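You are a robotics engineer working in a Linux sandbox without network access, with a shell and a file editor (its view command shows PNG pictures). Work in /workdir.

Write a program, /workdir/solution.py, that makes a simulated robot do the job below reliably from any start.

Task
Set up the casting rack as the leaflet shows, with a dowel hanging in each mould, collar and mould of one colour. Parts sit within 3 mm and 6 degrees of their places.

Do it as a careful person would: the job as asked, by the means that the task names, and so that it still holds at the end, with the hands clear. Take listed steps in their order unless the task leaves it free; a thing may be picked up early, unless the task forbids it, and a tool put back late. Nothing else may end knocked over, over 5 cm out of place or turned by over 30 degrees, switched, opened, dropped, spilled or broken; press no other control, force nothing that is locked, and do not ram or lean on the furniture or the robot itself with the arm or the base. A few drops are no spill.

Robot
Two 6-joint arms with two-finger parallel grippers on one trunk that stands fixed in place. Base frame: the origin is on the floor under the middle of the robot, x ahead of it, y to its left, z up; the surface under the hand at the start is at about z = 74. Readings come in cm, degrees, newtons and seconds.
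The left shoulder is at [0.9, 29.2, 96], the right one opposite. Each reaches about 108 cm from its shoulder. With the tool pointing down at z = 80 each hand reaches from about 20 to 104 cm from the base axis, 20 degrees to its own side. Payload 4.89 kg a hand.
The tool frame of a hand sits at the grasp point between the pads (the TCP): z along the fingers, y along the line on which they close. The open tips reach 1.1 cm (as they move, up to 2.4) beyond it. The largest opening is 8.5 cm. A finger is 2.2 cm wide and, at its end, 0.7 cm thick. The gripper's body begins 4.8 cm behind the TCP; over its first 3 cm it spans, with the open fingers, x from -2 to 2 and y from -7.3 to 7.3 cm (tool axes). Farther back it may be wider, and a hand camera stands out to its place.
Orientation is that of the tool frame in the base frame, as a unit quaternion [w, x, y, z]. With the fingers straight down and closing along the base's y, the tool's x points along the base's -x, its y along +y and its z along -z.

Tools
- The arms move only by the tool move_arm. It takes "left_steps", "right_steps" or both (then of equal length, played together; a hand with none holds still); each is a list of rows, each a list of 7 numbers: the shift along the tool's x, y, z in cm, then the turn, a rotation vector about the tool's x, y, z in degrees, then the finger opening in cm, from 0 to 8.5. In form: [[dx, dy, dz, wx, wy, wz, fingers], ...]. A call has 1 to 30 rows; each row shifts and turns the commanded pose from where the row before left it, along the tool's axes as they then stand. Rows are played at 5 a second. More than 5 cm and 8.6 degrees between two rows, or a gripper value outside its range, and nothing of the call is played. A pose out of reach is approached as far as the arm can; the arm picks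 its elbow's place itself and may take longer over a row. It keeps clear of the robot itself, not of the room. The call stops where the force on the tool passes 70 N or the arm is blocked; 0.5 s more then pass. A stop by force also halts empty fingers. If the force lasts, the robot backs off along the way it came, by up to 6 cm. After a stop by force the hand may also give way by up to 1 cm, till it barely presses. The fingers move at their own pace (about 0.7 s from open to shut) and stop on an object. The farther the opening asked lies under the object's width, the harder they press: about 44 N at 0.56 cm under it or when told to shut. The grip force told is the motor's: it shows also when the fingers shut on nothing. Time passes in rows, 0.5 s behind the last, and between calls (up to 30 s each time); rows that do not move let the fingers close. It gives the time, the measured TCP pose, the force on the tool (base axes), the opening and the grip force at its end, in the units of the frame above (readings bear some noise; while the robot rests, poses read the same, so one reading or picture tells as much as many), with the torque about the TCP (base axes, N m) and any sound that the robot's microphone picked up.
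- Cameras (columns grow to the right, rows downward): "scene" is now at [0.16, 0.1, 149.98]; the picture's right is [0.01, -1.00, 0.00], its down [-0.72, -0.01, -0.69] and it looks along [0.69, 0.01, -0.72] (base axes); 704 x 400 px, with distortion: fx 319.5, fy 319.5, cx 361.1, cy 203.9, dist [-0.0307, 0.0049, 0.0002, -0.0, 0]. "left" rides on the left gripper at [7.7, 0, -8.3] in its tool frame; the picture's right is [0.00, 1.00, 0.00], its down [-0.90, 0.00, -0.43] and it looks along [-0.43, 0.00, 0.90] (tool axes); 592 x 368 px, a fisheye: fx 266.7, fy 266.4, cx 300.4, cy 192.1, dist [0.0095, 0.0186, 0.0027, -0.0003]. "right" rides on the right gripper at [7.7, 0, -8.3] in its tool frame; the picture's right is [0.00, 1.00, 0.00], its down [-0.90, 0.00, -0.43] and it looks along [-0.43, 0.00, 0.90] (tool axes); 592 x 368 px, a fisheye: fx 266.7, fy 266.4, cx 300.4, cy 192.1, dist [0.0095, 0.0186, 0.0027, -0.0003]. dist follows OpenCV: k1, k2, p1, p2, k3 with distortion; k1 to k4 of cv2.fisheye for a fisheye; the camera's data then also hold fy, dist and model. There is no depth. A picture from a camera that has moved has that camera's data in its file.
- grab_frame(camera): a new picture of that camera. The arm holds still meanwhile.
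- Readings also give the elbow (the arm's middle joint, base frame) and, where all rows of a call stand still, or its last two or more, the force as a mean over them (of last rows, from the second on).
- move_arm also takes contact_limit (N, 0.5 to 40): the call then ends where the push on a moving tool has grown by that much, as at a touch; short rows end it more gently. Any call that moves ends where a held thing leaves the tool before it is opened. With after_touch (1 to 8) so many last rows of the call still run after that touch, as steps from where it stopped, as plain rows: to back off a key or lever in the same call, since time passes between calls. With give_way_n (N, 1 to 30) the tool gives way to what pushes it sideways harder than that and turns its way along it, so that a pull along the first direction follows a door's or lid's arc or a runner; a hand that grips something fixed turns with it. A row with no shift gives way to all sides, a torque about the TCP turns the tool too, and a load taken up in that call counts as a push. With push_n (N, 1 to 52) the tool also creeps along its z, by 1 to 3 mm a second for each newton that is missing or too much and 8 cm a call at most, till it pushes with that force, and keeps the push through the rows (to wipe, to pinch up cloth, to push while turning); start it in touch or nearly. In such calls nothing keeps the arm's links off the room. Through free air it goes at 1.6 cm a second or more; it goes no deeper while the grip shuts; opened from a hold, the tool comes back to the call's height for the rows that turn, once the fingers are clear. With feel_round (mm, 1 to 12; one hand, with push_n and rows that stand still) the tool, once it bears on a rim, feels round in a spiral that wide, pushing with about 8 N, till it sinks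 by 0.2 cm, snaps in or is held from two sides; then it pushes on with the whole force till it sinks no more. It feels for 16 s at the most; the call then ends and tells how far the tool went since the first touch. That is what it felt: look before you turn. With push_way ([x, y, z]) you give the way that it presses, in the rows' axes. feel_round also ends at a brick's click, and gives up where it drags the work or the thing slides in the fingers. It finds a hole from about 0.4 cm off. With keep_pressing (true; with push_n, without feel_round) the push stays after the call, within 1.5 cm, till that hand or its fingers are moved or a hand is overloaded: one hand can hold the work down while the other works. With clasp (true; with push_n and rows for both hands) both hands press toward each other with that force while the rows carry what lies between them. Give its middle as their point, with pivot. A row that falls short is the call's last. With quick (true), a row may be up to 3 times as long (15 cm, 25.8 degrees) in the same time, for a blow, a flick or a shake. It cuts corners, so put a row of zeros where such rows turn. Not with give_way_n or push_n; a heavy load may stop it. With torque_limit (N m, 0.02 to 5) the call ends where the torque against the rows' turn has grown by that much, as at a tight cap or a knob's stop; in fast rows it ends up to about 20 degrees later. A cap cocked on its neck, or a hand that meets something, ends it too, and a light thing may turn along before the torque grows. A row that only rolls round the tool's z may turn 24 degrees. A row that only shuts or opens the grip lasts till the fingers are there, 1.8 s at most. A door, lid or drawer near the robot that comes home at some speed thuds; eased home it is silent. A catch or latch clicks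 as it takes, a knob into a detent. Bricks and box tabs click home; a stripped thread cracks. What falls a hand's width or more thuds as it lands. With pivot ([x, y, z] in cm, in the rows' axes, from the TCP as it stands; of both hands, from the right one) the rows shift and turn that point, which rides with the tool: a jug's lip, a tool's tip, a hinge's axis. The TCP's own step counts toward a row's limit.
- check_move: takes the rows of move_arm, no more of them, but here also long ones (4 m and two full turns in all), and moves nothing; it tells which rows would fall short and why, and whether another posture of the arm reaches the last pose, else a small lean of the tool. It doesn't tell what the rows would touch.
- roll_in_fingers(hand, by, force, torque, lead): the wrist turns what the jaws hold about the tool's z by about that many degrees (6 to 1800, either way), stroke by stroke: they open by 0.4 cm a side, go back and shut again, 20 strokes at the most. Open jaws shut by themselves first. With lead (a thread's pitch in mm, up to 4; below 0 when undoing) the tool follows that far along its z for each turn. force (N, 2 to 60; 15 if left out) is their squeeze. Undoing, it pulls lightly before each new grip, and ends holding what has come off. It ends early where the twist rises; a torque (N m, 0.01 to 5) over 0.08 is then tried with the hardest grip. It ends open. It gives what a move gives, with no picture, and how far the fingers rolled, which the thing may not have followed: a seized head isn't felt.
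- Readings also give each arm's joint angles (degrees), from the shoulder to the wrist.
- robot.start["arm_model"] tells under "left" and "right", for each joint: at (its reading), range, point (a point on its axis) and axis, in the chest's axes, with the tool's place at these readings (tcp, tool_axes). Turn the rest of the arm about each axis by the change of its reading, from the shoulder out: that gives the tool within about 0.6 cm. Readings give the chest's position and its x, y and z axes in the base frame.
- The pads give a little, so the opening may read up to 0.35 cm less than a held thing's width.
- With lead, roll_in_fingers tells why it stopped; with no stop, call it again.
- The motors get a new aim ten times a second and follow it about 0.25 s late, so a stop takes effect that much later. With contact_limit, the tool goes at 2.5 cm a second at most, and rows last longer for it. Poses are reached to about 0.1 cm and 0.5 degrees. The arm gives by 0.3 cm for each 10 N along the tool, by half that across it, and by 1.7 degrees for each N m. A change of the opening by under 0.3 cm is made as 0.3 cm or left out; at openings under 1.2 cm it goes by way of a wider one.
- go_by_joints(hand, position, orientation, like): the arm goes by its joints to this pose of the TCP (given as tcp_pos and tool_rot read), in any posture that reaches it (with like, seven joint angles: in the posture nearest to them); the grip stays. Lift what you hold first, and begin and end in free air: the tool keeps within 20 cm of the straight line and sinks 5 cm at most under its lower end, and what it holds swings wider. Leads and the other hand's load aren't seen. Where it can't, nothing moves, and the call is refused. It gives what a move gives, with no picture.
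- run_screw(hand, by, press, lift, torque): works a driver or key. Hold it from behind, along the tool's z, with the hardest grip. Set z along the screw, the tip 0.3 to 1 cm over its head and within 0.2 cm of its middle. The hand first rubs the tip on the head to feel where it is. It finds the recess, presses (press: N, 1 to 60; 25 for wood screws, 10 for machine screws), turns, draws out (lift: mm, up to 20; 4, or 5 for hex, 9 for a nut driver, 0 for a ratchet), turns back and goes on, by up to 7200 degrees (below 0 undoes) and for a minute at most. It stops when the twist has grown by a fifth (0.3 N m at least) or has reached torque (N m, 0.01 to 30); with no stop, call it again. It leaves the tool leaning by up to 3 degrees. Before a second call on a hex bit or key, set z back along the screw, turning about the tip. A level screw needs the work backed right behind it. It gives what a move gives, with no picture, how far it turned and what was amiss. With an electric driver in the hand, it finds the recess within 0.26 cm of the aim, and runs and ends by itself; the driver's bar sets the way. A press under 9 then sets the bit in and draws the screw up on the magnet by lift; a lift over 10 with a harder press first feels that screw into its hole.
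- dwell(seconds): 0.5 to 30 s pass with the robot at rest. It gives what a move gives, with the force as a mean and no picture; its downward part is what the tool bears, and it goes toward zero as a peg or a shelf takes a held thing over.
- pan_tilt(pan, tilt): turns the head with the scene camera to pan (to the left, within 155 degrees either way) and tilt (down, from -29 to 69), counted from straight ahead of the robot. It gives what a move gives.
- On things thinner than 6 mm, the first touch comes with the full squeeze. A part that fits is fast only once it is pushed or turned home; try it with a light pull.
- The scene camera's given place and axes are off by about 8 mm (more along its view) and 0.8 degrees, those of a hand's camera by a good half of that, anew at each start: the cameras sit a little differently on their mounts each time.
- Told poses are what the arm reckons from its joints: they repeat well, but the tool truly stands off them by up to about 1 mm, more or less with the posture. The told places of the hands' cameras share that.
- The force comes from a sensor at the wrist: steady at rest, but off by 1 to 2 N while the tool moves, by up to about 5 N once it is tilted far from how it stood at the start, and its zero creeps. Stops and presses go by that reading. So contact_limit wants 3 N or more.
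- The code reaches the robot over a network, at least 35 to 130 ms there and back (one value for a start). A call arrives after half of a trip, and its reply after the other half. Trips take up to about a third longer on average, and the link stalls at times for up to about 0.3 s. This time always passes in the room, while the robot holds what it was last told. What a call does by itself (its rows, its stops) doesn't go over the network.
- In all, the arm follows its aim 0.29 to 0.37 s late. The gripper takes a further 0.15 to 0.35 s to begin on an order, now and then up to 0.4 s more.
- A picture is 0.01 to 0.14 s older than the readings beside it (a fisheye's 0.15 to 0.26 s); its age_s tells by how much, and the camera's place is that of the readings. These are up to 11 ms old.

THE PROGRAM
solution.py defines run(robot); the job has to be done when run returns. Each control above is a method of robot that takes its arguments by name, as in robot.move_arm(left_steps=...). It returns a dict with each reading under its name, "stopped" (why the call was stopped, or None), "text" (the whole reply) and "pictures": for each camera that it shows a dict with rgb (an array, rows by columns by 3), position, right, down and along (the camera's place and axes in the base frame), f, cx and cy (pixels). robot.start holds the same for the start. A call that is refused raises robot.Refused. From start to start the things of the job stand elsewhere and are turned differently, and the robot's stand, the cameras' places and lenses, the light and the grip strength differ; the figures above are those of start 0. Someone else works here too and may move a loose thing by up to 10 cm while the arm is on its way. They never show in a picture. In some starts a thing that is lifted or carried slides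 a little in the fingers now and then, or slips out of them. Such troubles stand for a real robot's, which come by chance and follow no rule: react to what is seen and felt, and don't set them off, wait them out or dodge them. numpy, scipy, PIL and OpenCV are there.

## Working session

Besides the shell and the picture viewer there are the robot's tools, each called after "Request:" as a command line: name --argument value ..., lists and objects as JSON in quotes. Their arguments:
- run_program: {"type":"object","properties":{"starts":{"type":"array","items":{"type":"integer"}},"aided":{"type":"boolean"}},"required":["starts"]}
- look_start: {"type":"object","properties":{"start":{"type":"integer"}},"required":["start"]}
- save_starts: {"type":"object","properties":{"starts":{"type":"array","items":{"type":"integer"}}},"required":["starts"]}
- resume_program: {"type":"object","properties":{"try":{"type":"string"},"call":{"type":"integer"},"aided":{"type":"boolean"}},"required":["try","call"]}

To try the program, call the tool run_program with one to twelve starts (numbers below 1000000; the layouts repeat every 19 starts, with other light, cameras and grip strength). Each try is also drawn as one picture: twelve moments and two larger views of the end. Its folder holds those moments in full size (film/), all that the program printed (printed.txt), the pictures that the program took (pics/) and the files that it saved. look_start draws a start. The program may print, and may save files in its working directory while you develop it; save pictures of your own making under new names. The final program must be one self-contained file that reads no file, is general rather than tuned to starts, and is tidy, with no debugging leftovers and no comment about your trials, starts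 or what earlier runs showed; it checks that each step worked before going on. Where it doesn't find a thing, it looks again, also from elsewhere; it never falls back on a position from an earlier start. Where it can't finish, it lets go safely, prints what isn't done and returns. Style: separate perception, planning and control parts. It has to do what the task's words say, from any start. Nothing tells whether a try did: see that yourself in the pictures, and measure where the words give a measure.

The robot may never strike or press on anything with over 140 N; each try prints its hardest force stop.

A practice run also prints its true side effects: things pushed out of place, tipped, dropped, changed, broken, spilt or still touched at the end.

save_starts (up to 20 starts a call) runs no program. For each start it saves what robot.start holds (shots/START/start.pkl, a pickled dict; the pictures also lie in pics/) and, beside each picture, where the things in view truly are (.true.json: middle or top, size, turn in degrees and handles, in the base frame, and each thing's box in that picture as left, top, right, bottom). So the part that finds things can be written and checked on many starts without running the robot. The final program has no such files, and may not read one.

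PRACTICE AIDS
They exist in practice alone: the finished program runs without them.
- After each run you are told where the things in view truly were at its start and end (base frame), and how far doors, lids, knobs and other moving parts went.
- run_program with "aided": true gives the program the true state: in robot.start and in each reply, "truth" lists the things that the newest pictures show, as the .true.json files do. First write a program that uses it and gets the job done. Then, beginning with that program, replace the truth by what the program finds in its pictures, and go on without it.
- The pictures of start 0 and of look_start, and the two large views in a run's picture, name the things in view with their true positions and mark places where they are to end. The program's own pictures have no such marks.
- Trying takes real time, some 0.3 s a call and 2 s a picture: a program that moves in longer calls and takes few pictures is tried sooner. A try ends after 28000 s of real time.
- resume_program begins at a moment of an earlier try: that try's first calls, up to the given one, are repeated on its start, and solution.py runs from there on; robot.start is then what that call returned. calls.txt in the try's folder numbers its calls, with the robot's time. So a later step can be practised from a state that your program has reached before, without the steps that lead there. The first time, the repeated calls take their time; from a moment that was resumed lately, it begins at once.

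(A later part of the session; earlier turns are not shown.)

```bash
cd /workdir; cat src/40_planning.py
```

```text
# ---------------------------------------------------------------------------
# Planning: the arm and the room it needs
# ---------------------------------------------------------------------------

SIDES = {"left": 1, "right": -1}
SHOULDER = np.array([6.0, 42.0, 96.0])
ARM_SPAN, ARM_OFFSET, KNUCKLE, WRIST_TO_TCP = 81.7, 13.4, 10.0, 24.2
JOINT_RADIUS, FOREARM_RADIUS, FLANGE_RADIUS = 6.3, 4.8, 4.2
ROLL_LIMIT, LEAN_LIMIT, TILT_LIMIT = 165.0, 55.0, 56.0
POINTING_DOWN = np.diag([-1.0, 1.0, -1.0])
ROW_SHIFT, ROW_TURN = 3.0, 7.0
GENTLE_ROW, GUARDED_ROW = 0.12, 0.5
TRAVEL_HEIGHT = 13.5
EASY_REACH = np.array([62.0, 20.0, TABLE_Z])

PALM_POINTS = np.vstack([solid.surface(1.6) for solid in (
    Box((6.3, -1.8, -12.0), (9.8, 1.8, -8.3)), Box((-5.7, -1.6, -12.0), (-3.2, 1.6, -8.5)),
    Box((-1.9, -1.5, -4.9), (1.9, 1.5, -4.8)), Rod(3.7, -12.0, -9.5))])


def tool_attitude(yaw=0.0, pitch=0.0, roll=0.0):
    """The tool's axes: at zero it points down with the camera toward the robot; pitch swings the fingers ahead."""
    return about(EZ, yaw) @ about(EY, -pitch) @ about(EX, roll) @ POINTING_DOWN


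def tool_pose(x, y, height, yaw=0.0, pitch=0.0):
    return Pose((x, y, TABLE_Z + height), tool_attitude(yaw, pitch))


def hand_points(opening):
    """Points on the fingers, and points on the rest of the hand, in the tool frame."""
    solids = finger_solids(opening)
    fingers = np.vstack([solid.surface(0.8) for solid in solids[0::4] + solids[1::4]])
    links = np.vstack([solid.surface(1.7) for solid in solids[2::4] + solids[3::4]])
    return fingers, np.vstack([links, PALM_POINTS])


def carried(points, tools):
    """Points of the tool frame for each of several tool poses."""
    return np.array([tool.to_world(points) for tool in tools])


class Postures:
    """How an arm stands for each of several tool poses."""

    def __init__(self, hand, tools):
        side, axes = SIDES[hand], np.array([tool.R for tool in tools])
        x, y, z = axes.transpose(2, 0, 1)
        wrist = np.array([tool.p for tool in tools]) - WRIST_TO_TCP * z
        shoulder = SHOULDER * (1, side, 1)
        flat = (wrist - shoulder)[:, :2]
        heading = np.arctan2(flat[:, 1], flat[:, 0]) + side * np.arcsin(ARM_OFFSET / np.hypot(*flat.T).clip(20))
        across = np.stack([-np.sin(heading), np.cos(heading), 0 * heading], 1)
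        link = unit(np.cross(z, across))
        knuckle = wrist - KNUCKLE * link
        forearm_end = knuckle + side * ARM_OFFSET * across
        span = np.linalg.norm(forearm_end - shoulder, axis=1)
        elbow = (forearm_end + shoulder) / 2 + np.sqrt((ARM_SPAN ** 2 - span ** 2).clip(0))[:, None] / 2 * EZ
        self.slack = ARM_SPAN - span
        self.roll = np.degrees(np.arctan2((link * y).sum(1), -(link * x).sum(1)))
        self.unwound_yaw = np.degrees(heading) - self.roll
        lean = np.degrees(np.arcsin((across * z).sum(1)))
        self.possible = ((self.slack > 0.8) & (span > 25) & (np.abs(self.roll) < ROLL_LIMIT)
                         & (np.abs(lean) < LEAN_LIMIT) & (-z[:, 2] > np.cos(np.radians(TILT_LIMIT + 8))))
        forearm = unit(elbow - forearm_end)
        self.balls = np.stack([wrist, knuckle, (knuckle + forearm_end) / 2, forearm_end, forearm_end + 8 * forearm,
                               forearm_end + 16 * forearm, wrist + 6 * z, wrist + 10 * z], 1)
        self.radii = np.repeat([JOINT_RADIUS, FOREARM_RADIUS, FLANGE_RADIUS], [4, 2, 2])


def gaps(points, bodies, reach=3.0):
    """Each point's distance from the nearest of the bodies, as far as reach."""
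    flat = points.reshape(-1, 3)
    nearest = np.full(len(flat), reach)
    low, high = flat.min(0), flat.max(0)
    for body in bodies:
        skin = body.skin
        near_low, near_high = skin.min(0) - reach - 0.2, skin.max(0) + reach + 0.2
        if (near_low < high).all() and (near_high > low).all():
            near = ((flat > near_low) & (flat < near_high)).all(1)
            nearest[near] = np.minimum(nearest[near], body.distance(flat[near]))
    return nearest.reshape(points.shape[:-1])


def arm_room(postures, bodies):
    """For each posture the least distance of the wrist and forearm from the table and the bodies."""
    nearest = np.minimum(gaps(postures.balls, bodies, 12.0), postures.balls[..., 2] - TABLE_Z)
    return (nearest - postures.radii).min(1)


def crowding(room, needed, ample):
    """A cost that is nil with ample room, grows as it dwindles, and is infinite below what is needed."""
    return np.where(room < needed, np.inf, (1 - (room - needed) / (ample - needed)).clip(0) ** 2)


def upward(tool):
    """The way in which the hand leaves a part: as steeply as the pads allow."""
    return unit(EZ - tool.R[2, 1] * tool.R[:, 1])


# ---------------------------------------------------------------------------
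# Planning: grips
# ---------------------------------------------------------------------------

# The ways to hold each part: the jaws' turn about its axis, its width there, and how low on it the pads may reach.
Hold = namedtuple("Hold", "turn width floor")
HOLDS = {
    LEVEL: [Hold(0, 2.8, 0.8)],
    JACKET: [Hold(0, 4.95, 1.4)],
    MOULD: [Hold(0, 4.8, 3.7)],
    UPRIGHT: [Hold(0, 3.6, 7.0), Hold(90, 1.8, 7.0)],
    BAR: [Hold(0, 3.0, 0.2)],
    DOWEL: [Hold(0, 1.78, 9.45)],
}
APPROACH_MARGINS = 2.0, 1.1, 0.6
RELEASE_MARGIN = 0.9
PAD_OVER_TABLE = 0.15

# grip is the tool's pose in the part's frame; the part is set down turned by twist about its own axis, and is
# let go shortfall above its place where the pads reach too low on it to go all the way.
Transfer = namedtuple("Transfer", "cost hand part width opening grip twist shortfall")


def pad_corners(width):
    tip = fingertip(width)
    return np.array([(i * PAD_WIDTH / 2, j * (width / 2 + 0.8), tip) for i in (-1, 1) for j in (-1, 1)])


def basic_grip(shape, hold, pitch, offset):
    """The tool's pose in a part's frame with the pads on its axis, as low as the hold allows."""
    c, s = np.cos(np.radians(pitch)), abs(np.sin(np.radians(pitch)))
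    if abs(pitch) <= TILT_LIMIT:
        height = hold.floor + PAD_DEPTH * c + PAD_WIDTH / 2 * s
    else:
        height = {MOULD: 4.0, DOWEL: 10.0}.get(shape, shape.middle[2])
    pads = Pose((offset, 0, height), tool_attitude(hold.turn, pitch))
    return pads * Pose((0, 0, PAD_DEPTH - fingertip(hold.width)))


def closed_grip(transfer, tool):
    """The grip that results at this tool pose: the jaws centre and square the part, and leave the rest as it was."""
    pads = Pose((0, 0, fingertip(transfer.width) - PAD_DEPTH))
    planned = transfer.grip * pads
    step = planned.step_to(transfer.part.pose.inverse() * tool * pads)
    return planned.nudged(step * (1, 0, 1, 0, 1, 0)) * pads.inverse()


def twists(shape, pose):
    """The turns about its own axis that leave a part looking the same; for a lying one, those with level jaws."""
    if shape.period:
        return np.arange(0, 360, shape.period)
    level = np.degrees(np.arctan2(pose.R[2, 1], pose.R[2, 0]))
    return level + np.array([0, 180]) if abs(pose.R[2, 2]) < 0.98 else np.arange(0, 360, 15) - pose.yaw


def grips_from_above(shape, pose, grip):
    """Each twist that brings a grip to a part from above with fairly level jaws, and the grip so twisted."""
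    options = [(twist, Pose.flat(0, 0, 0, twist) * grip) for twist in twists(shape, pose)]
    return [(twist, twisted) for twist, twisted in options
            if angle_between(pose.R @ twisted.R[:, 2], -EZ) <= TILT_LIMIT and abs(pose.R[2] @ twisted.R[:, 1]) < 0.6]


def off_the_table(pose, grip, hold):
    """The grip, drawn back as far as is needed to keep the fingertips over the table."""
    tool = pose * grip
    lack = TABLE_Z + PAD_OVER_TABLE - tool.to_world(pad_corners(hold.width + APPROACH_MARGINS[1]))[:, 2].min()
    if lack <= 0:
        return grip
    sideways = np.hypot(*pose.R[:2, 2]) * (pose.R[:, 2] @ tool.R[:, 2] < -0.5)
    return pose.inverse() * tool.shifted(lack * (upward(tool) / upward(tool)[2] - 0.6 * sideways * pose.R[:, 2]))


class Planner:
    """Chooses hands, grips and paths for a scene."""

    def __init__(self, scene):
        self.scene = scene

    def hand_costs(self, body, tools, opening, others, supports):
        """How tight it is for the hand at each of these poses round a body; the fingers may skim its supports."""
        fingers, rest = [carried(points, tools) for points in hand_points(opening)]
        lifts = np.array([2.0 * upward(tool) for tool in tools])[:, None]
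        fingers, rest = np.hstack([fingers, fingers[:, ::3] + lifts]), np.hstack([rest, rest[:, ::3] + lifts])
        rest_room = np.minimum(gaps(rest, others + supports), rest[..., 2] - TABLE_Z).min(1)
        clutter_room = self.scene.clutter.distance(np.hstack([fingers, rest])).min(1)
        return (3 * crowding(gaps(fingers, others).min(1), 0.2, 1.2) + 3 * crowding(rest_room, 0.6, 2.5)
                + crowding(gaps(rest, [body]).min(1), 0.3, 1.0)
                + np.where(gaps(fingers, supports).min(1) < 0.0, np.inf, 0)
                + 4 * (1 - clutter_room).clip(0, 2) ** 2)

    def arm_costs(self, hand, tools, rise):
        """How hard it is for an arm to be at each of these poses and to rise from there, and its wrist's roll."""
        postures = Postures(hand, tools)
        raised = Postures(hand, [tool.shifted(rise * EZ) for tool in tools])
        room = arm_room(postures, self.scene.bodies())
        costs = (3 * crowding(np.minimum(postures.slack, raised.slack), 0.8, 5.0) + 3 * crowding(room, 1.0, 4.0)
                 + (postures.roll / 180) ** 2)
        return np.where(postures.possible & raised.possible, costs, np.inf), postures.roll

    def stances(self, body, grip, hold, opening, others, supports):
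        """The ways to stand round a body with a grip: twist, the grip so twisted, and cost and roll for each hand."""
        options = [(twist, off_the_table(body.pose, twisted, hold))
                   for twist, twisted in grips_from_above(body.shape, body.pose, grip)]
        if not options:
            return [], {}
        tools = [body.pose * grip for _, grip in options]
        rise = TRAVEL_HEIGHT + (0 if body.standing else body.shape.skin[:, 2].max())
        arms = {hand: self.arm_costs(hand, tools, rise) for hand in HANDS}
        costs = np.array([(angle_between(tool.R[:, 2], -EZ) / 30) ** 2 for tool in tools])
        useful = np.flatnonzero(np.isfinite(np.minimum(*[cost for cost, _ in arms.values()])))
        if len(useful):
            costs[useful] += self.hand_costs(body, [tools[k] for k in useful], opening, others, supports)
        return options, {hand: (cost + costs, roll) for hand, (cost, roll) in arms.items()}

    def transfer(self, part, start, target, supports=()):
        """The best way to bring a part from a start pose to a target pose with one grip, or None."""
        scene, shape, lying, placed = self.scene, part.shape, part.at(start), part.at(target)
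        supports = [scene.base] + list(supports)
        others = scene.bodies(part, *supports)
        if gaps(placed.skin, [body for body in others if not body.seat]).min() < 0.2:
            return None
        under = [body for body in supports + others if body.distance(lying.skin).min() < 0.3]
        around = scene.bodies(part, *under)
        pitches = sorted(np.arange(-140, 141, 10.0) if shape is not BAR else (-20, -10, 0, 10, 20), key=abs)
        offsets = (0, -1.7, 1.7, -3.4, 3.4) if shape is BAR else (0,)
        best = None
        for pitch, hold, offset in itertools.product(pitches, HOLDS[shape], offsets):
            handicap = 0.3 * abs(offset) + 0.5 * (pitch < 0)
            grip = basic_grip(shape, hold, pitch, offset)
            if (best and best.cost < handicap + 2 * (pitch / 30) ** 2 * (lying.standing and placed.standing)
                    or not grips_from_above(shape, target, grip)):
                continue
            for extra, margin in enumerate(APPROACH_MARGINS):
                takes, take_costs = self.stances(lying, grip, hold, hold.width + margin, around, under)
                if takes and any(np.isfinite(take_costs[hand][0]).any() for hand in HANDS):
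                    break
            else:
                continue
            lowest = min((taken.to_world(pad_corners(hold.width))[:, 2]).min() for _, taken in takes)
            shortfall = max(0.0, hold.floor - lowest) * placed.standing
            raised = placed.at(target.shifted(shortfall * EZ))
            puts, put_costs = self.stances(raised, grip, hold, hold.width + RELEASE_MARGIN, others, supports)
            for hand in HANDS if puts else ():
                (take, take_roll), (put, put_roll) = take_costs[hand], put_costs[hand]
                costs = take[:, None] + put + np.abs(take_roll[:, None] - put_roll) / 180 + handicap + 2 * extra
                i, j = np.unravel_index(costs.argmin(), costs.shape)
                if costs[i, j] < (best.cost if best else np.inf):
                    best = Transfer(costs[i, j], hand, part, hold.width, hold.width + margin, takes[i][1],
                                    puts[j][0] - takes[i][0], shortfall)
        return best

    def seating(self, part, start, seat):
        return self.transfer(part, start, seat.target(self.scene.base), [support.part for support in seat.supports])

    def next_move(self, seats):
        """The place and the transfer to go on with, or None.

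        A part goes straight to its seat if it can. Else what lies in the way is moved aside, or else the part itself
        is set down anew for a better grip. Nothing is fetched from under the bar or the dowels.
        """
        scene, wanted = self.scene, {}
        if seats[0].shape not in (LEVEL, DOWEL) and any(part.seat for part in scene.parts if part.shape in (BAR, DOWEL)):
            return None
        for seat in seats[::-1] if seats[0].shape in (JACKET, UPRIGHT) else seats:
            if all(support.part for support in seat.supports):
                parts = scene.loose(seat.shape, seat.colour)
                transfers = list(filter(None, [self.seating(part, part.pose, seat) for part in parts]))
                if transfers:
                    return seat, min(transfers, key=lambda transfer: transfer.cost)
                wanted.update(dict.fromkeys(parts, seat))
        places = np.vstack([(scene.base.pose * seat.place).to_world(seat.shape.skin) for seat in seats])
        strays = [part for part in scene.parts if not part.seat and part.distance(places).min() < 3.0]
        moves = (self.set_down(part, wanted.get(part)) for part in dict.fromkeys(strays + list(wanted)))
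        return next(filter(None, moves), None) if wanted else None

    def set_down(self, part, seat):
        """A spot for a part and the transfer to it, or None. Spots from which it can go on to the seat come first."""
        moves = []
        for spot in self.free_spots(part):
            transfer = self.transfer(part, part.pose, spot.pose)
            if transfer:
                onward = seat and self.seating(part, spot.pose, seat)
                moves.append((transfer.cost + (onward.cost if onward else 100), spot, transfer))
        return min(moves, key=lambda move: move[0])[1:] if moves else None

    def free_spots(self, part):
        """Places on the table where a part has room, on either side of the robot: standing, then lying."""
        scene, shape = self.scene, part.shape
        cells = shift_grid(EX, EY, 40, 2) + scene.table[0].p
        cells = cells[scene.on_table(cells, 5.0)]
        attitudes = [(STANDING, np.arange(0, 180, 45) if shape.period else [0])] * (shape is not DOWEL)
        attitudes += [(attitude, np.arange(0, 360, 45)) for attitude in lying_attitudes(shape) if shape is not BAR]
        for attitude, yaws in attitudes:
            for yaw, side in itertools.product(yaws, SIDES.values()):
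                rest = Pose(R=about(EZ, yaw)) * resting(shape, attitude)
                points = cells[:, None] + rest.to_world(shape.skin[::len(shape.skin) // 24])
                room = np.minimum(gaps(points, scene.bodies(part), 9.0), scene.clutter.distance(points)).min(1)
                worth = room - 0.1 * np.linalg.norm(cells - EASY_REACH * (1, side, 1), axis=1)
                fits = (room > 1.0) & scene.on_table(points, 5.0).all(1) & (side * cells[:, 1] > -5)
                if fits.any():
                    yield Spot(rest.shifted(cells[np.where(fits, worth, -np.inf).argmax()]))

    def unloading(self, hand, load):
        """A spot for a held part and the twist to set it down with, or None."""
        part, hold = load.part, Hold(0, load.width, 0)
        for spot in itertools.chain(filter(None, [load.origin]), self.free_spots(part)):
            options, costs = self.stances(part.at(spot.pose), load.grip, hold, load.width + RELEASE_MARGIN,
                                          self.scene.bodies(part, self.scene.base), [self.scene.base])
            if options and np.isfinite(costs[hand][0]).any():
                return spot, options[costs[hand][0].argmin()][0]
        return None

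    # -----------------------------------------------------------------------
    # Paths
    # -----------------------------------------------------------------------

    def viewpoint(self, hand, wish):
        """A pose near the wished one, drawn toward the robot as far as reach and room demand, or None."""
        tools = [wish.shifted(-back * EX) for back in range(0, 30, 2)]
        postures, bodies = Postures(hand, tools), self.scene.bodies()
        room = np.minimum(gaps(carried(np.vstack(hand_points(WIDEST)), tools), bodies).min(1), arm_room(postures, bodies))
        return next(itertools.compress(tools, postures.possible & (postures.slack > 2) & (room > 2)), None)

    def route(self, hand, start, goal, opening, load):
        """Tool poses from start to goal as legs: straight up, across, and straight down; or None.

        An empty hand crosses above all the parts. A loaded one crosses as low as is clear, and stays at that height.
        """
        points = np.vstack([points[::3] for points in hand_points(opening)]
                           + ([load.grip.to_local(load.part.shape.skin)] if load else []))
        bodies = self.scene.bodies(load and load.part)
        ends = [waypoint(hand, pose) for pose in (start, goal)]
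        best = None
        for detour, vias in enumerate(detours(*ends)):
            level = [end * (1, 1, 0, 1, 1, 1) for end in [ends[0]] + vias + [ends[1]]]
            across = sweep(level)
            cloud = carried(points, across)
            lowest = TABLE_Z + (1.5 if load else TRAVEL_HEIGHT) - cloud[..., 2].min()
            usual = max(lowest, start.p[2], goal.p[2])
            lower = [] if load else np.arange(usual - 2, max(lowest, goal.p[2]) - 0.1, -2.0)
            for height in np.r_[usual, lower, usual + 1:TABLE_Z + 42]:
                cost = max(height, usual) + 4 * min(detour, 1) + 0.1 * detour
                if best and cost > best[0]:
                    break
                tools = [tool.shifted(height * EZ) for tool in across]
                postures, raised = Postures(hand, tools), cloud + height * EZ
                if (postures.possible.all() and arm_room(postures, bodies).min() > 1.0
                        and min(gaps(raised, bodies, 1.6).min(), self.scene.clutter.distance(raised).min()) > 1.2):
                    best = cost, tools
                    break
        if best:
            return [straight(start, best[1][0]), best[1][1:], [] if load else straight(best[1][-1], goal)]
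        return None


def waypoint(hand, pose):
    """A tool pose as place, yaw, pitch and roll, with the yaw wound as the wrist is."""
    yaw, pitch, roll = Rotation.from_matrix(pose.R @ POINTING_DOWN).as_euler("ZYX", degrees=True)
    unwound = Postures(hand, [pose]).unwound_yaw[0]
    return np.r_[pose.p, unwound + wrap(yaw - unwound), -pitch, roll]


def detours(a, b):
    """Lists of waypoints to go by: none, then ever nearer to the robot, where there is room to turn."""
    yield []
    for x in (min(a[0], b[0]) - 6, min(a[0], b[0]) - 14, 55):
        yield [np.r_[x, ((a + b) / 2)[1:]]]
        yield [np.r_[x, a[1:]], np.r_[x, b[1:]]]


def sweep(waypoints):
    """Tool poses through these waypoints, a row apart."""
    rows = [waypoints[0]]
    for a, b in zip(waypoints, waypoints[1:]):
        count = int(np.ceil(max(np.linalg.norm((b - a)[:3]) / ROW_SHIFT, np.abs(b - a)[3:].sum() / ROW_TURN, 1)))
        rows += list(np.linspace(a, b, count + 1)[1:])
    return [Pose(row[:3], tool_attitude(*row[3:])) for row in rows]


def straight(a, b, shift=ROW_SHIFT):
    """Tool poses from a (left out) to b, no more than this shift apart."""
    step = a.step_to(b)
    count = int(np.ceil(max(np.linalg.norm(step[:3]) / shift, np.linalg.norm(step[3:]) / ROW_TURN) - 1e-6))
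    return [a.nudged(step * k / count) for k in range(1, count + 1)]


def descent(top, bottom):
    """Tool poses from just over a rim to just under a floor, slow where either may be met."""
    height = top.p[2] - bottom.p[2]
    if height < 1.7:
        return straight(top, bottom, GENTLE_ROW)
    entered, near = top.shifted(-0.8 * EZ), bottom.shifted(0.8 * EZ)
    return straight(top, entered, GENTLE_ROW) + straight(entered, near, GUARDED_ROW) + straight(near, bottom, GENTLE_ROW)
```

```bash
cd /workdir; cat src/50_control.py src/60_job.py
```

```text
# ---------------------------------------------------------------------------
# Control: one arm
# ---------------------------------------------------------------------------

MOST_ROWS = 30
TOUCH, PRESS = 5.0, 16.0
SQUEEZE = 1.2
SETTLING = 0.3


class Setback(Exception):
    """A step didn't go as planned; the job looks again and goes on."""


class Load:
    """A part in a hand: its width there, the tool's pose in its frame, and where it was taken from."""

    def __init__(self, part, width, grip):
        self.part, self.width, self.grip = part, width, grip
        self.origin = Spot(part.pose, STAND_TOP - DOWEL_STAND_FLOOR)
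        self.tries = 0


class Arm:
    """Moves one hand and takes its pictures. aim is the pose that the hand was last told to take."""

    def __init__(self, robot, hand):
        self.robot, self.hand = robot, hand
        self.camera = Camera()
        self.load = self.dropped = None
        self.note(robot.start)
        self.aim, self.asked = self.pose, min(self.opening, WIDEST)

    def note(self, reply):
        w, x, y, z = reply[self.hand + "_tool_rot"]
        self.pose = Pose(reply[self.hand + "_tcp_pos"], Rotation.from_quat([x, y, z, w]).as_matrix())
        self.opening = reply[self.hand + "_grip_width"]
        self.force = np.array(reply[self.hand + "_force"])  # dev

    def play(self, poses, touch):
        """Plays poses as the rows of one call. Returns whether the hand got to the last one."""
        rows = [a.step_to(b).tolist() + [float(self.asked)] for a, b in zip([self.aim] + poses, poses)]
        try:
            reply = self.robot.move_arm(**{self.hand + "_steps": rows}, **({"contact_limit": touch} if touch else {}))
        except self.robot.Refused as refusal:
            raise Setback(f"a move was refused ({refusal})") from refusal
        self.note(reply)
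        arrived = not reply["stopped"] and np.linalg.norm(self.pose.p - poses[-1].p) < 1.0
        if not arrived and "force on the tool changed" not in str(reply["stopped"]): log("   stop", self.hand, (reply["stopped"] or reply["text"])[:110], self.force, (self.pose.p - poses[-1].p).round(2))  # dev
        self.aim = poses[-1] if arrived else self.pose
        if self.load:
            part = self.load.part
            part.pose = self.aim * self.load.grip.inverse()
            if self.opening < self.load.width - SQUEEZE / 2:
                self.load, self.dropped = None, part
                raise Setback(f"the {part} slipped out of the fingers")
        return arrived

    def follow(self, poses, touch=None):
        """Follows poses, with touch ending at a push of that size. Returns whether the hand went all the way."""
        return all(self.play(poses[first:first + MOST_ROWS], touch) for first in range(0, len(poses), MOST_ROWS))

    def move(self, poses, touch=None):
        if not self.follow(poses, touch):
            raise Setback(f"the {self.hand} arm was stopped on its way")

    def lower(self, poses, touch):
        """Follows poses that end straight downward, until a touch. The aim stays on that line, though the arm gives."""
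        if not self.follow(poses, touch):
            offset = self.pose.p - poses[-1].p
            if np.hypot(*offset[:2]) < 0.4:
                self.aim = poses[-1].shifted(offset[2] * EZ)

    def open(self, opening, then=()):
        """Sets the fingers' opening, and then follows these poses."""
        self.load, self.asked = None, min(opening, WIDEST)
        self.move([self.aim] * 2 + list(then))

    def close_on(self, width):
        """Shuts the fingers on a part of this width. Returns whether they hold such a one."""
        self.asked = width - SQUEEZE
        self.follow([self.aim] * 2)
        log("   grip", width, self.opening, self.force)  # dev
        return -0.5 < self.opening - width < 0.3

    def look(self):
        time.sleep(SETTLING)
        picture = self.robot.grab_frame(camera=self.hand)["pictures"][self.hand]
        view = View(picture, self.camera, self.opening)
        self.aim = view.tool
        return view
# ---------------------------------------------------------------------------
# Control: the job
# ---------------------------------------------------------------------------

MOST_SETBACKS = 24
LOOK_HEIGHT = 2.0
ENTERED = {LEVEL: 0.14, JACKET: 0.14, MOULD: 0.14, UPRIGHT: 0.14, DOWEL: 0.5, BAR: np.inf}
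TAP_ROUNDS = [[(0, 0), (-0.15, 0), (0.15, 0), (0, 0.15), (0, -0.15)],
              [(0, 0), (-0.14, 0.14), (-0.14, -0.14), (0.14, 0.14), (0.14, -0.14), (-0.3, 0), (0.3, 0)],
              [(0, 0), (0, 0.3), (0, -0.3), (-0.45, 0), (0.45, 0)]]
SINGLE_TAPS = [[tap] for tap in TAP_ROUNDS[0] + TAP_ROUNDS[1]]


class GiveUp(Exception):
    """The job can't be finished."""


class Job:
    """Works through the leaflet; after any setback it frees the hands, looks again and goes on."""

    def __init__(self, robot):
        self.arms = {hand: Arm(robot, hand) for hand in HANDS}
        self.scene = self.planner = None
        self.inspected = False

    def do(self):
        for _ in range(MOST_SETBACKS):
            try:
                if not self.scene:
                    self.survey()
                self.free_hands()
                self.find_missing()
                while self.scene.due_seats():
                    checkpoint(self)  # dev
                    self.advance()
                if not self.inspected:
                    self.inspect()
                return
            except Setback as setback:
                print(f"Looking again: {setback}.")
        raise GiveUp("too many attempts failed")

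    def finish(self):
        """Leaves the hands empty and clear, whatever came before."""
        for _ in range(4):
            try:
                if self.scene:
                    self.free_hands()
                for arm in self.arms.values():
                    self.park(arm)
                return
            except Setback as setback:
                print(f"While withdrawing: {setback}.")

    def undone(self):
        if not self.scene:
            return ["every step"]
        return [str(seat) for seat in itertools.chain(*self.scene.steps) if not seat.part]

    # -- Getting about -------------------------------------------------------

    def fly(self, arm, goal):
        """Moves an empty hand directly between poses high over the table."""
        while not Postures(arm.hand, [goal]).slack[0] > 2:
            goal = goal.shifted(-EX)
        arm.move(sweep([waypoint(arm.hand, arm.aim), waypoint(arm.hand, goal)]))

    def way(self, arm, goal, opening, start=None):
        """The rows to a goal, with a pause at each corner."""
        legs = self.planner.route(arm.hand, start or arm.aim, goal, opening, arm.load)
        if not legs:
            raise Setback("there is no clear way")
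        return [pose for leg in legs if leg for pose in leg + [leg[-1]] * (1 + (len(leg) > 1))]

    def travel(self, arm, goal):
        arm.move(self.way(arm, goal, arm.opening))

    def park(self, arm):
        goal = tool_pose(52, 48 * SIDES[arm.hand], 30)
        if np.linalg.norm(arm.aim.p - goal.p) > 3:
            self.travel(arm, goal) if self.planner else self.fly(arm, goal)

    def call(self, hand):
        """The arm of this hand, with the other one out of its way."""
        self.park(self.arms[HANDS[hand == HANDS[0]]])
        return self.arms[hand]

    # -- Looking -------------------------------------------------------------

    def survey(self):
        """Finds the base, calibrates the cameras on it, and finds everything else."""
        views, base = [], None
        for x, y, height in ((58, 32, 34), (52, 18, 38), (62, 42, 38)):
            for hand, arm in self.arms.items():
                self.fly(arm, tool_pose(x, y * SIDES[hand], height))
                views.append(arm.look())
            base = find_base(Chart(views, *AREA))
            if base:
                break
        else:
            raise GiveUp("the base wasn't found")
        x, y, _ = base.pose.p
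        for hand, side in SIDES.items():
            arm = self.call(hand)
            for dx, dy, height, yaw in ((-8, 33 * side, 22, 0), (12, 33 * side, 24, 0), (-2, 8 * side + 5, 18, 80),
                                        (-3, 8 * side, 23, 0), (-2, 8 * side - 5, 18, -80)):
                self.fly(arm, tool_pose(x + dx, y + dy, height, yaw))
                views.append(arm.look())
        base = calibrate(base, [arm.camera for arm in self.arms.values()], views)
        labels, clarity = read_labels(base, views)
        chart = Chart(views, *AREA)
        scene = Scene(base, rack_seats(labels))
        if not convincing(evidence(base, views, ())) or clarity < 0.4 or not scene.chart_room(chart):
            raise Setback("the base and its surroundings weren't made out")
        scene.search(chart)
        scene.chart_clutter(chart)
        self.scene, self.planner = scene, Planner(scene)
        log("survey", base.pose.p.round(2), round(base.pose.yaw, 2), labels, [str(Body(a, None, c)) for a, c, _ in scene.missing()])  # dev

    def look_from(self, wishes):
        """Pictures from as near to these tool poses as the nearer hand gets."""
        hand = HANDS[int(sum(wish.p[1] for wish in wishes) < 0)]
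        views = []
        for goal in filter(None, [self.planner.viewpoint(hand, wish) for wish in wishes]):
            arm = self.call(hand)
            self.travel(arm, goal)
            views.append(arm.look())
        return views

    def look_around(self, point, spread):
        """Pictures of a point's surroundings from three sides."""
        stances = ((-4, spread, 20, -35), (-6 - spread / 2, 0, 22, 0), (-4, -spread, 20, 35))
        return self.look_from([tool_pose(point[0] + dx, point[1] + dy, height, yaw) for dx, dy, height, yaw in stances])

    def find_missing(self):
        """Looks for the parts that aren't accounted for, first where one was lost and then over the whole table."""
        table, (_, half_width) = self.scene.table
        stops = [(self.scene.last_loss, 9)]
        stops += [(table.to_world((x, y * half_width, 0)), 13) for x in (-8, 12) for y in (0, -0.6, 0.6)]
        for place, spread in stops:
            if not self.scene.missing():
                break
            views = self.look_around(place, spread)
            if views:
                for part in self.scene.gone(views):
                    self.scene.forget(part)
                self.scene.search(Chart(views, *AREA))
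                log("  find", [(str(p), p.middle.round(1), round(p.pose.tilt)) for p in self.scene.parts[-1:]], [str(Body(a, None, c)) for a, c, _ in self.scene.missing()])  # dev

    def confirm(self, arm, part, reach):
        """Looks at a part that is to be picked up, and at its neighbours."""
        view = arm.look()
        seen = self.scene.sighting(part, view, reach)
        absent = [other for other in self.scene.gone([view]) if other is not part] + [part] * (not seen)
        for other in absent:
            self.scene.forget(other)
        if absent:
            raise Setback(f"the {absent[-1]} isn't where it was")
        shift = np.linalg.norm(seen.middle - part.middle)
        log("   seen", (seen.middle - part.middle).round(2), ev(seen, view, self.scene.bodies(part)))  # dev
        part.pose = seen.pose
        if shift > 0.7:
            raise Setback(f"the {part} has shifted")
        return view

    def sight_rack(self, view, seat):
        """Notes where this view shows the base and what is to carry a seat's part."""
        base = self.scene.sighting(self.scene.base, view, 0.5) or self.scene.base_anew([view])
        log("   rack", base and (base.pose.p - self.scene.base.pose.p).round(2), base and round(base.pose.yaw - self.scene.base.pose.yaw, 2), ev(base, view, self.scene.bodies(self.scene.base)))  # dev
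        if base:
            self.scene.move_rack(base.pose)
        for support in seat.supports:
            seen = self.scene.sighting(support.part, view, 0)
            log("   support", seen and (seen.pose.p - support.part.pose.p).round(2), ev(seen, view, self.scene.bodies(support.part)))  # dev
            if seen:
                support.part.pose = seen.pose

    def inspect(self):
        """Looks the finished rack over."""
        x, y, _ = self.scene.base.middle
        views = self.look_from([tool_pose(x - 12, y + aside, 24, pitch=25) for aside in (9, -9)])
        base = self.scene.sighting(self.scene.base, views[-1], 0.5) or self.scene.base_anew(views) if views else None
        if not base:
            raise Setback("the base doesn't show")
        self.scene.move_rack(base.pose)
        amiss, self.inspected = self.scene.unseated(views), True
        for part in amiss:
            self.scene.forget(part)
        if amiss:
            raise Setback(f"the {amiss[0]} no longer shows in its place")

    # -- Handling ------------------------------------------------------------

    def advance(self):
        """Brings one part to its seat, or a step nearer to it."""
        seats = self.scene.due_seats()
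        move = self.planner.next_move(seats)
        if not move:
            raise GiveUp(f"no way was found to bring the {seats[0]} to its place")
        place, transfer = move
        self.inspected = False
        arm = self.call(transfer.hand)
        log(transfer.part, isinstance(place, Spot) and place.pose.p.round(0), arm.hand, round(transfer.cost, 1), transfer.width, waypoint(arm.hand, transfer.part.pose * transfer.grip).round(0), round(transfer.shortfall, 2))  # dev
        self.take(arm, transfer)
        self.put(arm, place, transfer.twist, transfer.shortfall)
        if isinstance(place, Spot):
            raise Setback(f"the {transfer.part} had to be set down on the way")

    def take(self, arm, transfer):
        """Closes the fingers on a part."""
        part = transfer.part
        tool = part.pose * transfer.grip
        tips = tool.to_world(pad_corners(transfer.width))[:, 2].min()
        over = part.skin[:, 2].max() + 1.5 - tips
        hover = tool.shifted(max(TABLE_Z + TRAVEL_HEIGHT - tips, over) * upward(tool))
        arm.open(transfer.opening, self.way(arm, hover, transfer.opening))
        self.confirm(arm, part, 1.2)
        tool = part.pose * transfer.grip
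        above, near = [tool.shifted(height * upward(tool)) for height in (over, 0.4)]
        arm.move(straight(arm.aim, above, 1.0) + straight(above, near, GUARDED_ROW) + straight(near, tool, GENTLE_ROW),
                 TOUCH)
        self.confirm(arm, part, 0.6)
        tool = Pose((part.pose * transfer.grip).p, arm.aim.R)
        if np.linalg.norm(tool.p - arm.aim.p) > 0.1:
            arm.follow(straight(arm.aim, tool, GENTLE_ROW), TOUCH)
        if not arm.close_on(transfer.width):
            self.scene.forget(part)
            raise Setback(f"the {part} wasn't gripped")
        arm.load = Load(part, transfer.width, closed_grip(transfer, arm.aim))

    def put(self, arm, place, twist, shortfall=0.0):
        """Carries the held part to a seat or a spot, lowers it in by sight and touch, and lets go of it."""
        part = arm.load.part
        target = place.target(self.scene.base) * Pose.flat(0, 0, 0, twist)
        drawn = arm.aim.shifted((3.6 if part.shape is DOWEL and part.standing else 1.0) * upward(arm.aim))
        hover = (target * arm.load.grip).shifted((place.depth + LOOK_HEIGHT + 1.0) * EZ)
        rows = straight(arm.aim, drawn, 0.6) + self.way(arm, hover, arm.opening, drawn)
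        for taps in SINGLE_TAPS if part.shape in (BAR, DOWEL) else TAP_ROUNDS:
            arm.move(rows + straight(rows[-1], rows[-1].shifted(-EZ), GUARDED_ROW))
            goal = self.line_up(arm, place)
            if self.insert(arm, goal, place.depth, shortfall, taps):
                return self.leave(arm, place, shortfall)
            rise = max(1.5, goal.p[2] + place.depth + LOOK_HEIGHT + 1.0 - arm.aim.p[2])
            rows = straight(arm.aim, arm.aim.shifted(rise * EZ), 1.0)
        arm.move(rows)
        raise Setback(f"the {part} didn't go in")

    def line_up(self, arm, place):
        """Brings the held part over its place, as the camera shows both. Returns the tool's pose at that place."""
        load, part = arm.load, arm.load.part
        for _ in range(4):
            view = arm.look()
            seen = self.scene.held(part, view, load.grip)
            if not seen:
                raise Setback(f"the {part} doesn't show between the fingers")
            log("   held", load.grip.inverse().step_to(view.tool.inverse() * seen.pose).round(2), ev(seen, view, self.scene.bodies(part)))  # dev
            part.pose, load.grip = seen.pose, seen.pose.inverse() * view.tool
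            if isinstance(place, Seat):
                self.sight_rack(view, place)
            target = aligned(part.shape, place.target(self.scene.base), part.pose)
            over = target.shifted((place.depth + LOOK_HEIGHT) * EZ)
            errors = np.abs(over.to_world(part.shape.skin) - part.skin).max(0)
            log("   error", errors.round(2))  # dev
            if errors[:2].max() < 0.8 and errors[2] < 4.0:
                break
            arm.move(self.way(arm, over * load.grip, arm.opening) if errors[:2].max() > 3.0
                     else straight(arm.aim, over * load.grip, 1.0), TOUCH)
        return target * load.grip

    def insert(self, arm, goal, depth, shortfall, taps):
        """Lowers the held part until it bears; while that is on a rim, tries again at the next of these offsets.

        A part that has entered but binds is pressed on. Returns whether it went all the way.
        """
        sideways = unit(goal.R[:, 1] * (1, 1, 0))
        mouth, home = max(depth, shortfall), shortfall + np.clip(0.4 * depth, 0.3, 0.6)
        for along, across in taps:
            aimed = goal.shifted(along * np.cross(EZ, sideways) + across * sideways)
            over, bottom = aimed.shifted((mouth + 0.4) * EZ), aimed.shifted((shortfall - 0.4) * EZ)
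            poses = [arm.aim]
            if arm.aim.p[2] < over.p[2]:
                poses += straight(arm.aim, arm.aim.shifted((over.p[2] - arm.aim.p[2] + 0.3) * EZ), GUARDED_ROW)
            poses += straight(poses[-1], over, GUARDED_ROW) + [over]
            arm.lower(poses[1:] + descent(over, bottom), TOUCH)
            gap = arm.pose.p[2] - goal.p[2]
            log("   lowered", along, across, round(gap, 2), arm.force)  # dev
            if home <= gap < depth - ENTERED[arm.load.part.shape]:
                arm.lower(straight(arm.aim, bottom, GENTLE_ROW if gap < 2 else GUARDED_ROW / 2), PRESS)
                gap = arm.pose.p[2] - goal.p[2]
                log("   lowered", 9, 9, round(gap, 2), arm.force)  # dev
            if gap < home:
                return True
            if gap > mouth + 0.8:
                break
        return False

    def leave(self, arm, place, shortfall):
        """Lets go of the held part, and checks that it sits in its place."""
        part, scene = arm.load.part, self.scene
        part.pose = aligned(part.shape, place.target(scene.base), part.pose)
        tips = arm.aim.to_world(pad_corners(arm.opening))[:, 2].min()
        clear = arm.aim.shifted((part.skin[:, 2].max() + shortfall + 2.5 - tips) * EZ)
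        arm.open(arm.load.width + RELEASE_MARGIN, straight(arm.aim, clear, 1.0))
        view = arm.look()
        if isinstance(place, Seat):
            self.sight_rack(view, place)
        seen = scene.sighting(part, view, 0.5)
        log("   verify", seen and (seen.pose.p - place.target(scene.base).p).round(2), ev(seen, view, scene.bodies(part)))  # dev
        if not seen or isinstance(place, Seat) and not place.holds(seen, scene.base):
            scene.forget(part)
            raise Setback(f"the {part} doesn't sit in its place")
        part.pose = seen.pose
        scene.settle()

    def free_hands(self):
        """Sets down what a hand still holds, and raises the hands over the parts."""
        for arm in self.arms.values():
            if arm.load:
                self.unload(arm)
            if arm.dropped:
                self.scene.forget(arm.dropped)
                arm.dropped = None
            lack = TABLE_Z + TRAVEL_HEIGHT + 2.5 - arm.aim.p[2]
            if lack > 0:
                arm.open(max(arm.opening + 1.0, arm.asked), straight(arm.aim, arm.aim.shifted(lack * upward(arm.aim)), 1.0))

    def unload(self, arm):
        """Puts the held part back or on a free spot; failing that, lowers it where it is until it bears."""
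        load = arm.load
        way_out = load.tries < 3 and self.planner.unloading(arm.hand, load)
        load.origin, load.tries = None, load.tries + 1
        if way_out:
            return self.put(arm, *way_out)
        drop = load.part.skin[:, 2].min() - TABLE_Z + 0.5
        arm.follow(straight(arm.aim, arm.aim.shifted(-drop * EZ), GUARDED_ROW / 2), TOUCH)
        arm.dropped = load.part
        arm.open(load.width + RELEASE_MARGIN)


def run(robot):
    job = Job(robot)
    try:
        job.do()
    except GiveUp as reason:
        print(f"Stopped: {reason}.")
    job.finish()
    undone = job.undone()
    print("Not done: " + ", ".join(undone) + "." if undone else "The rack is set up.")
```

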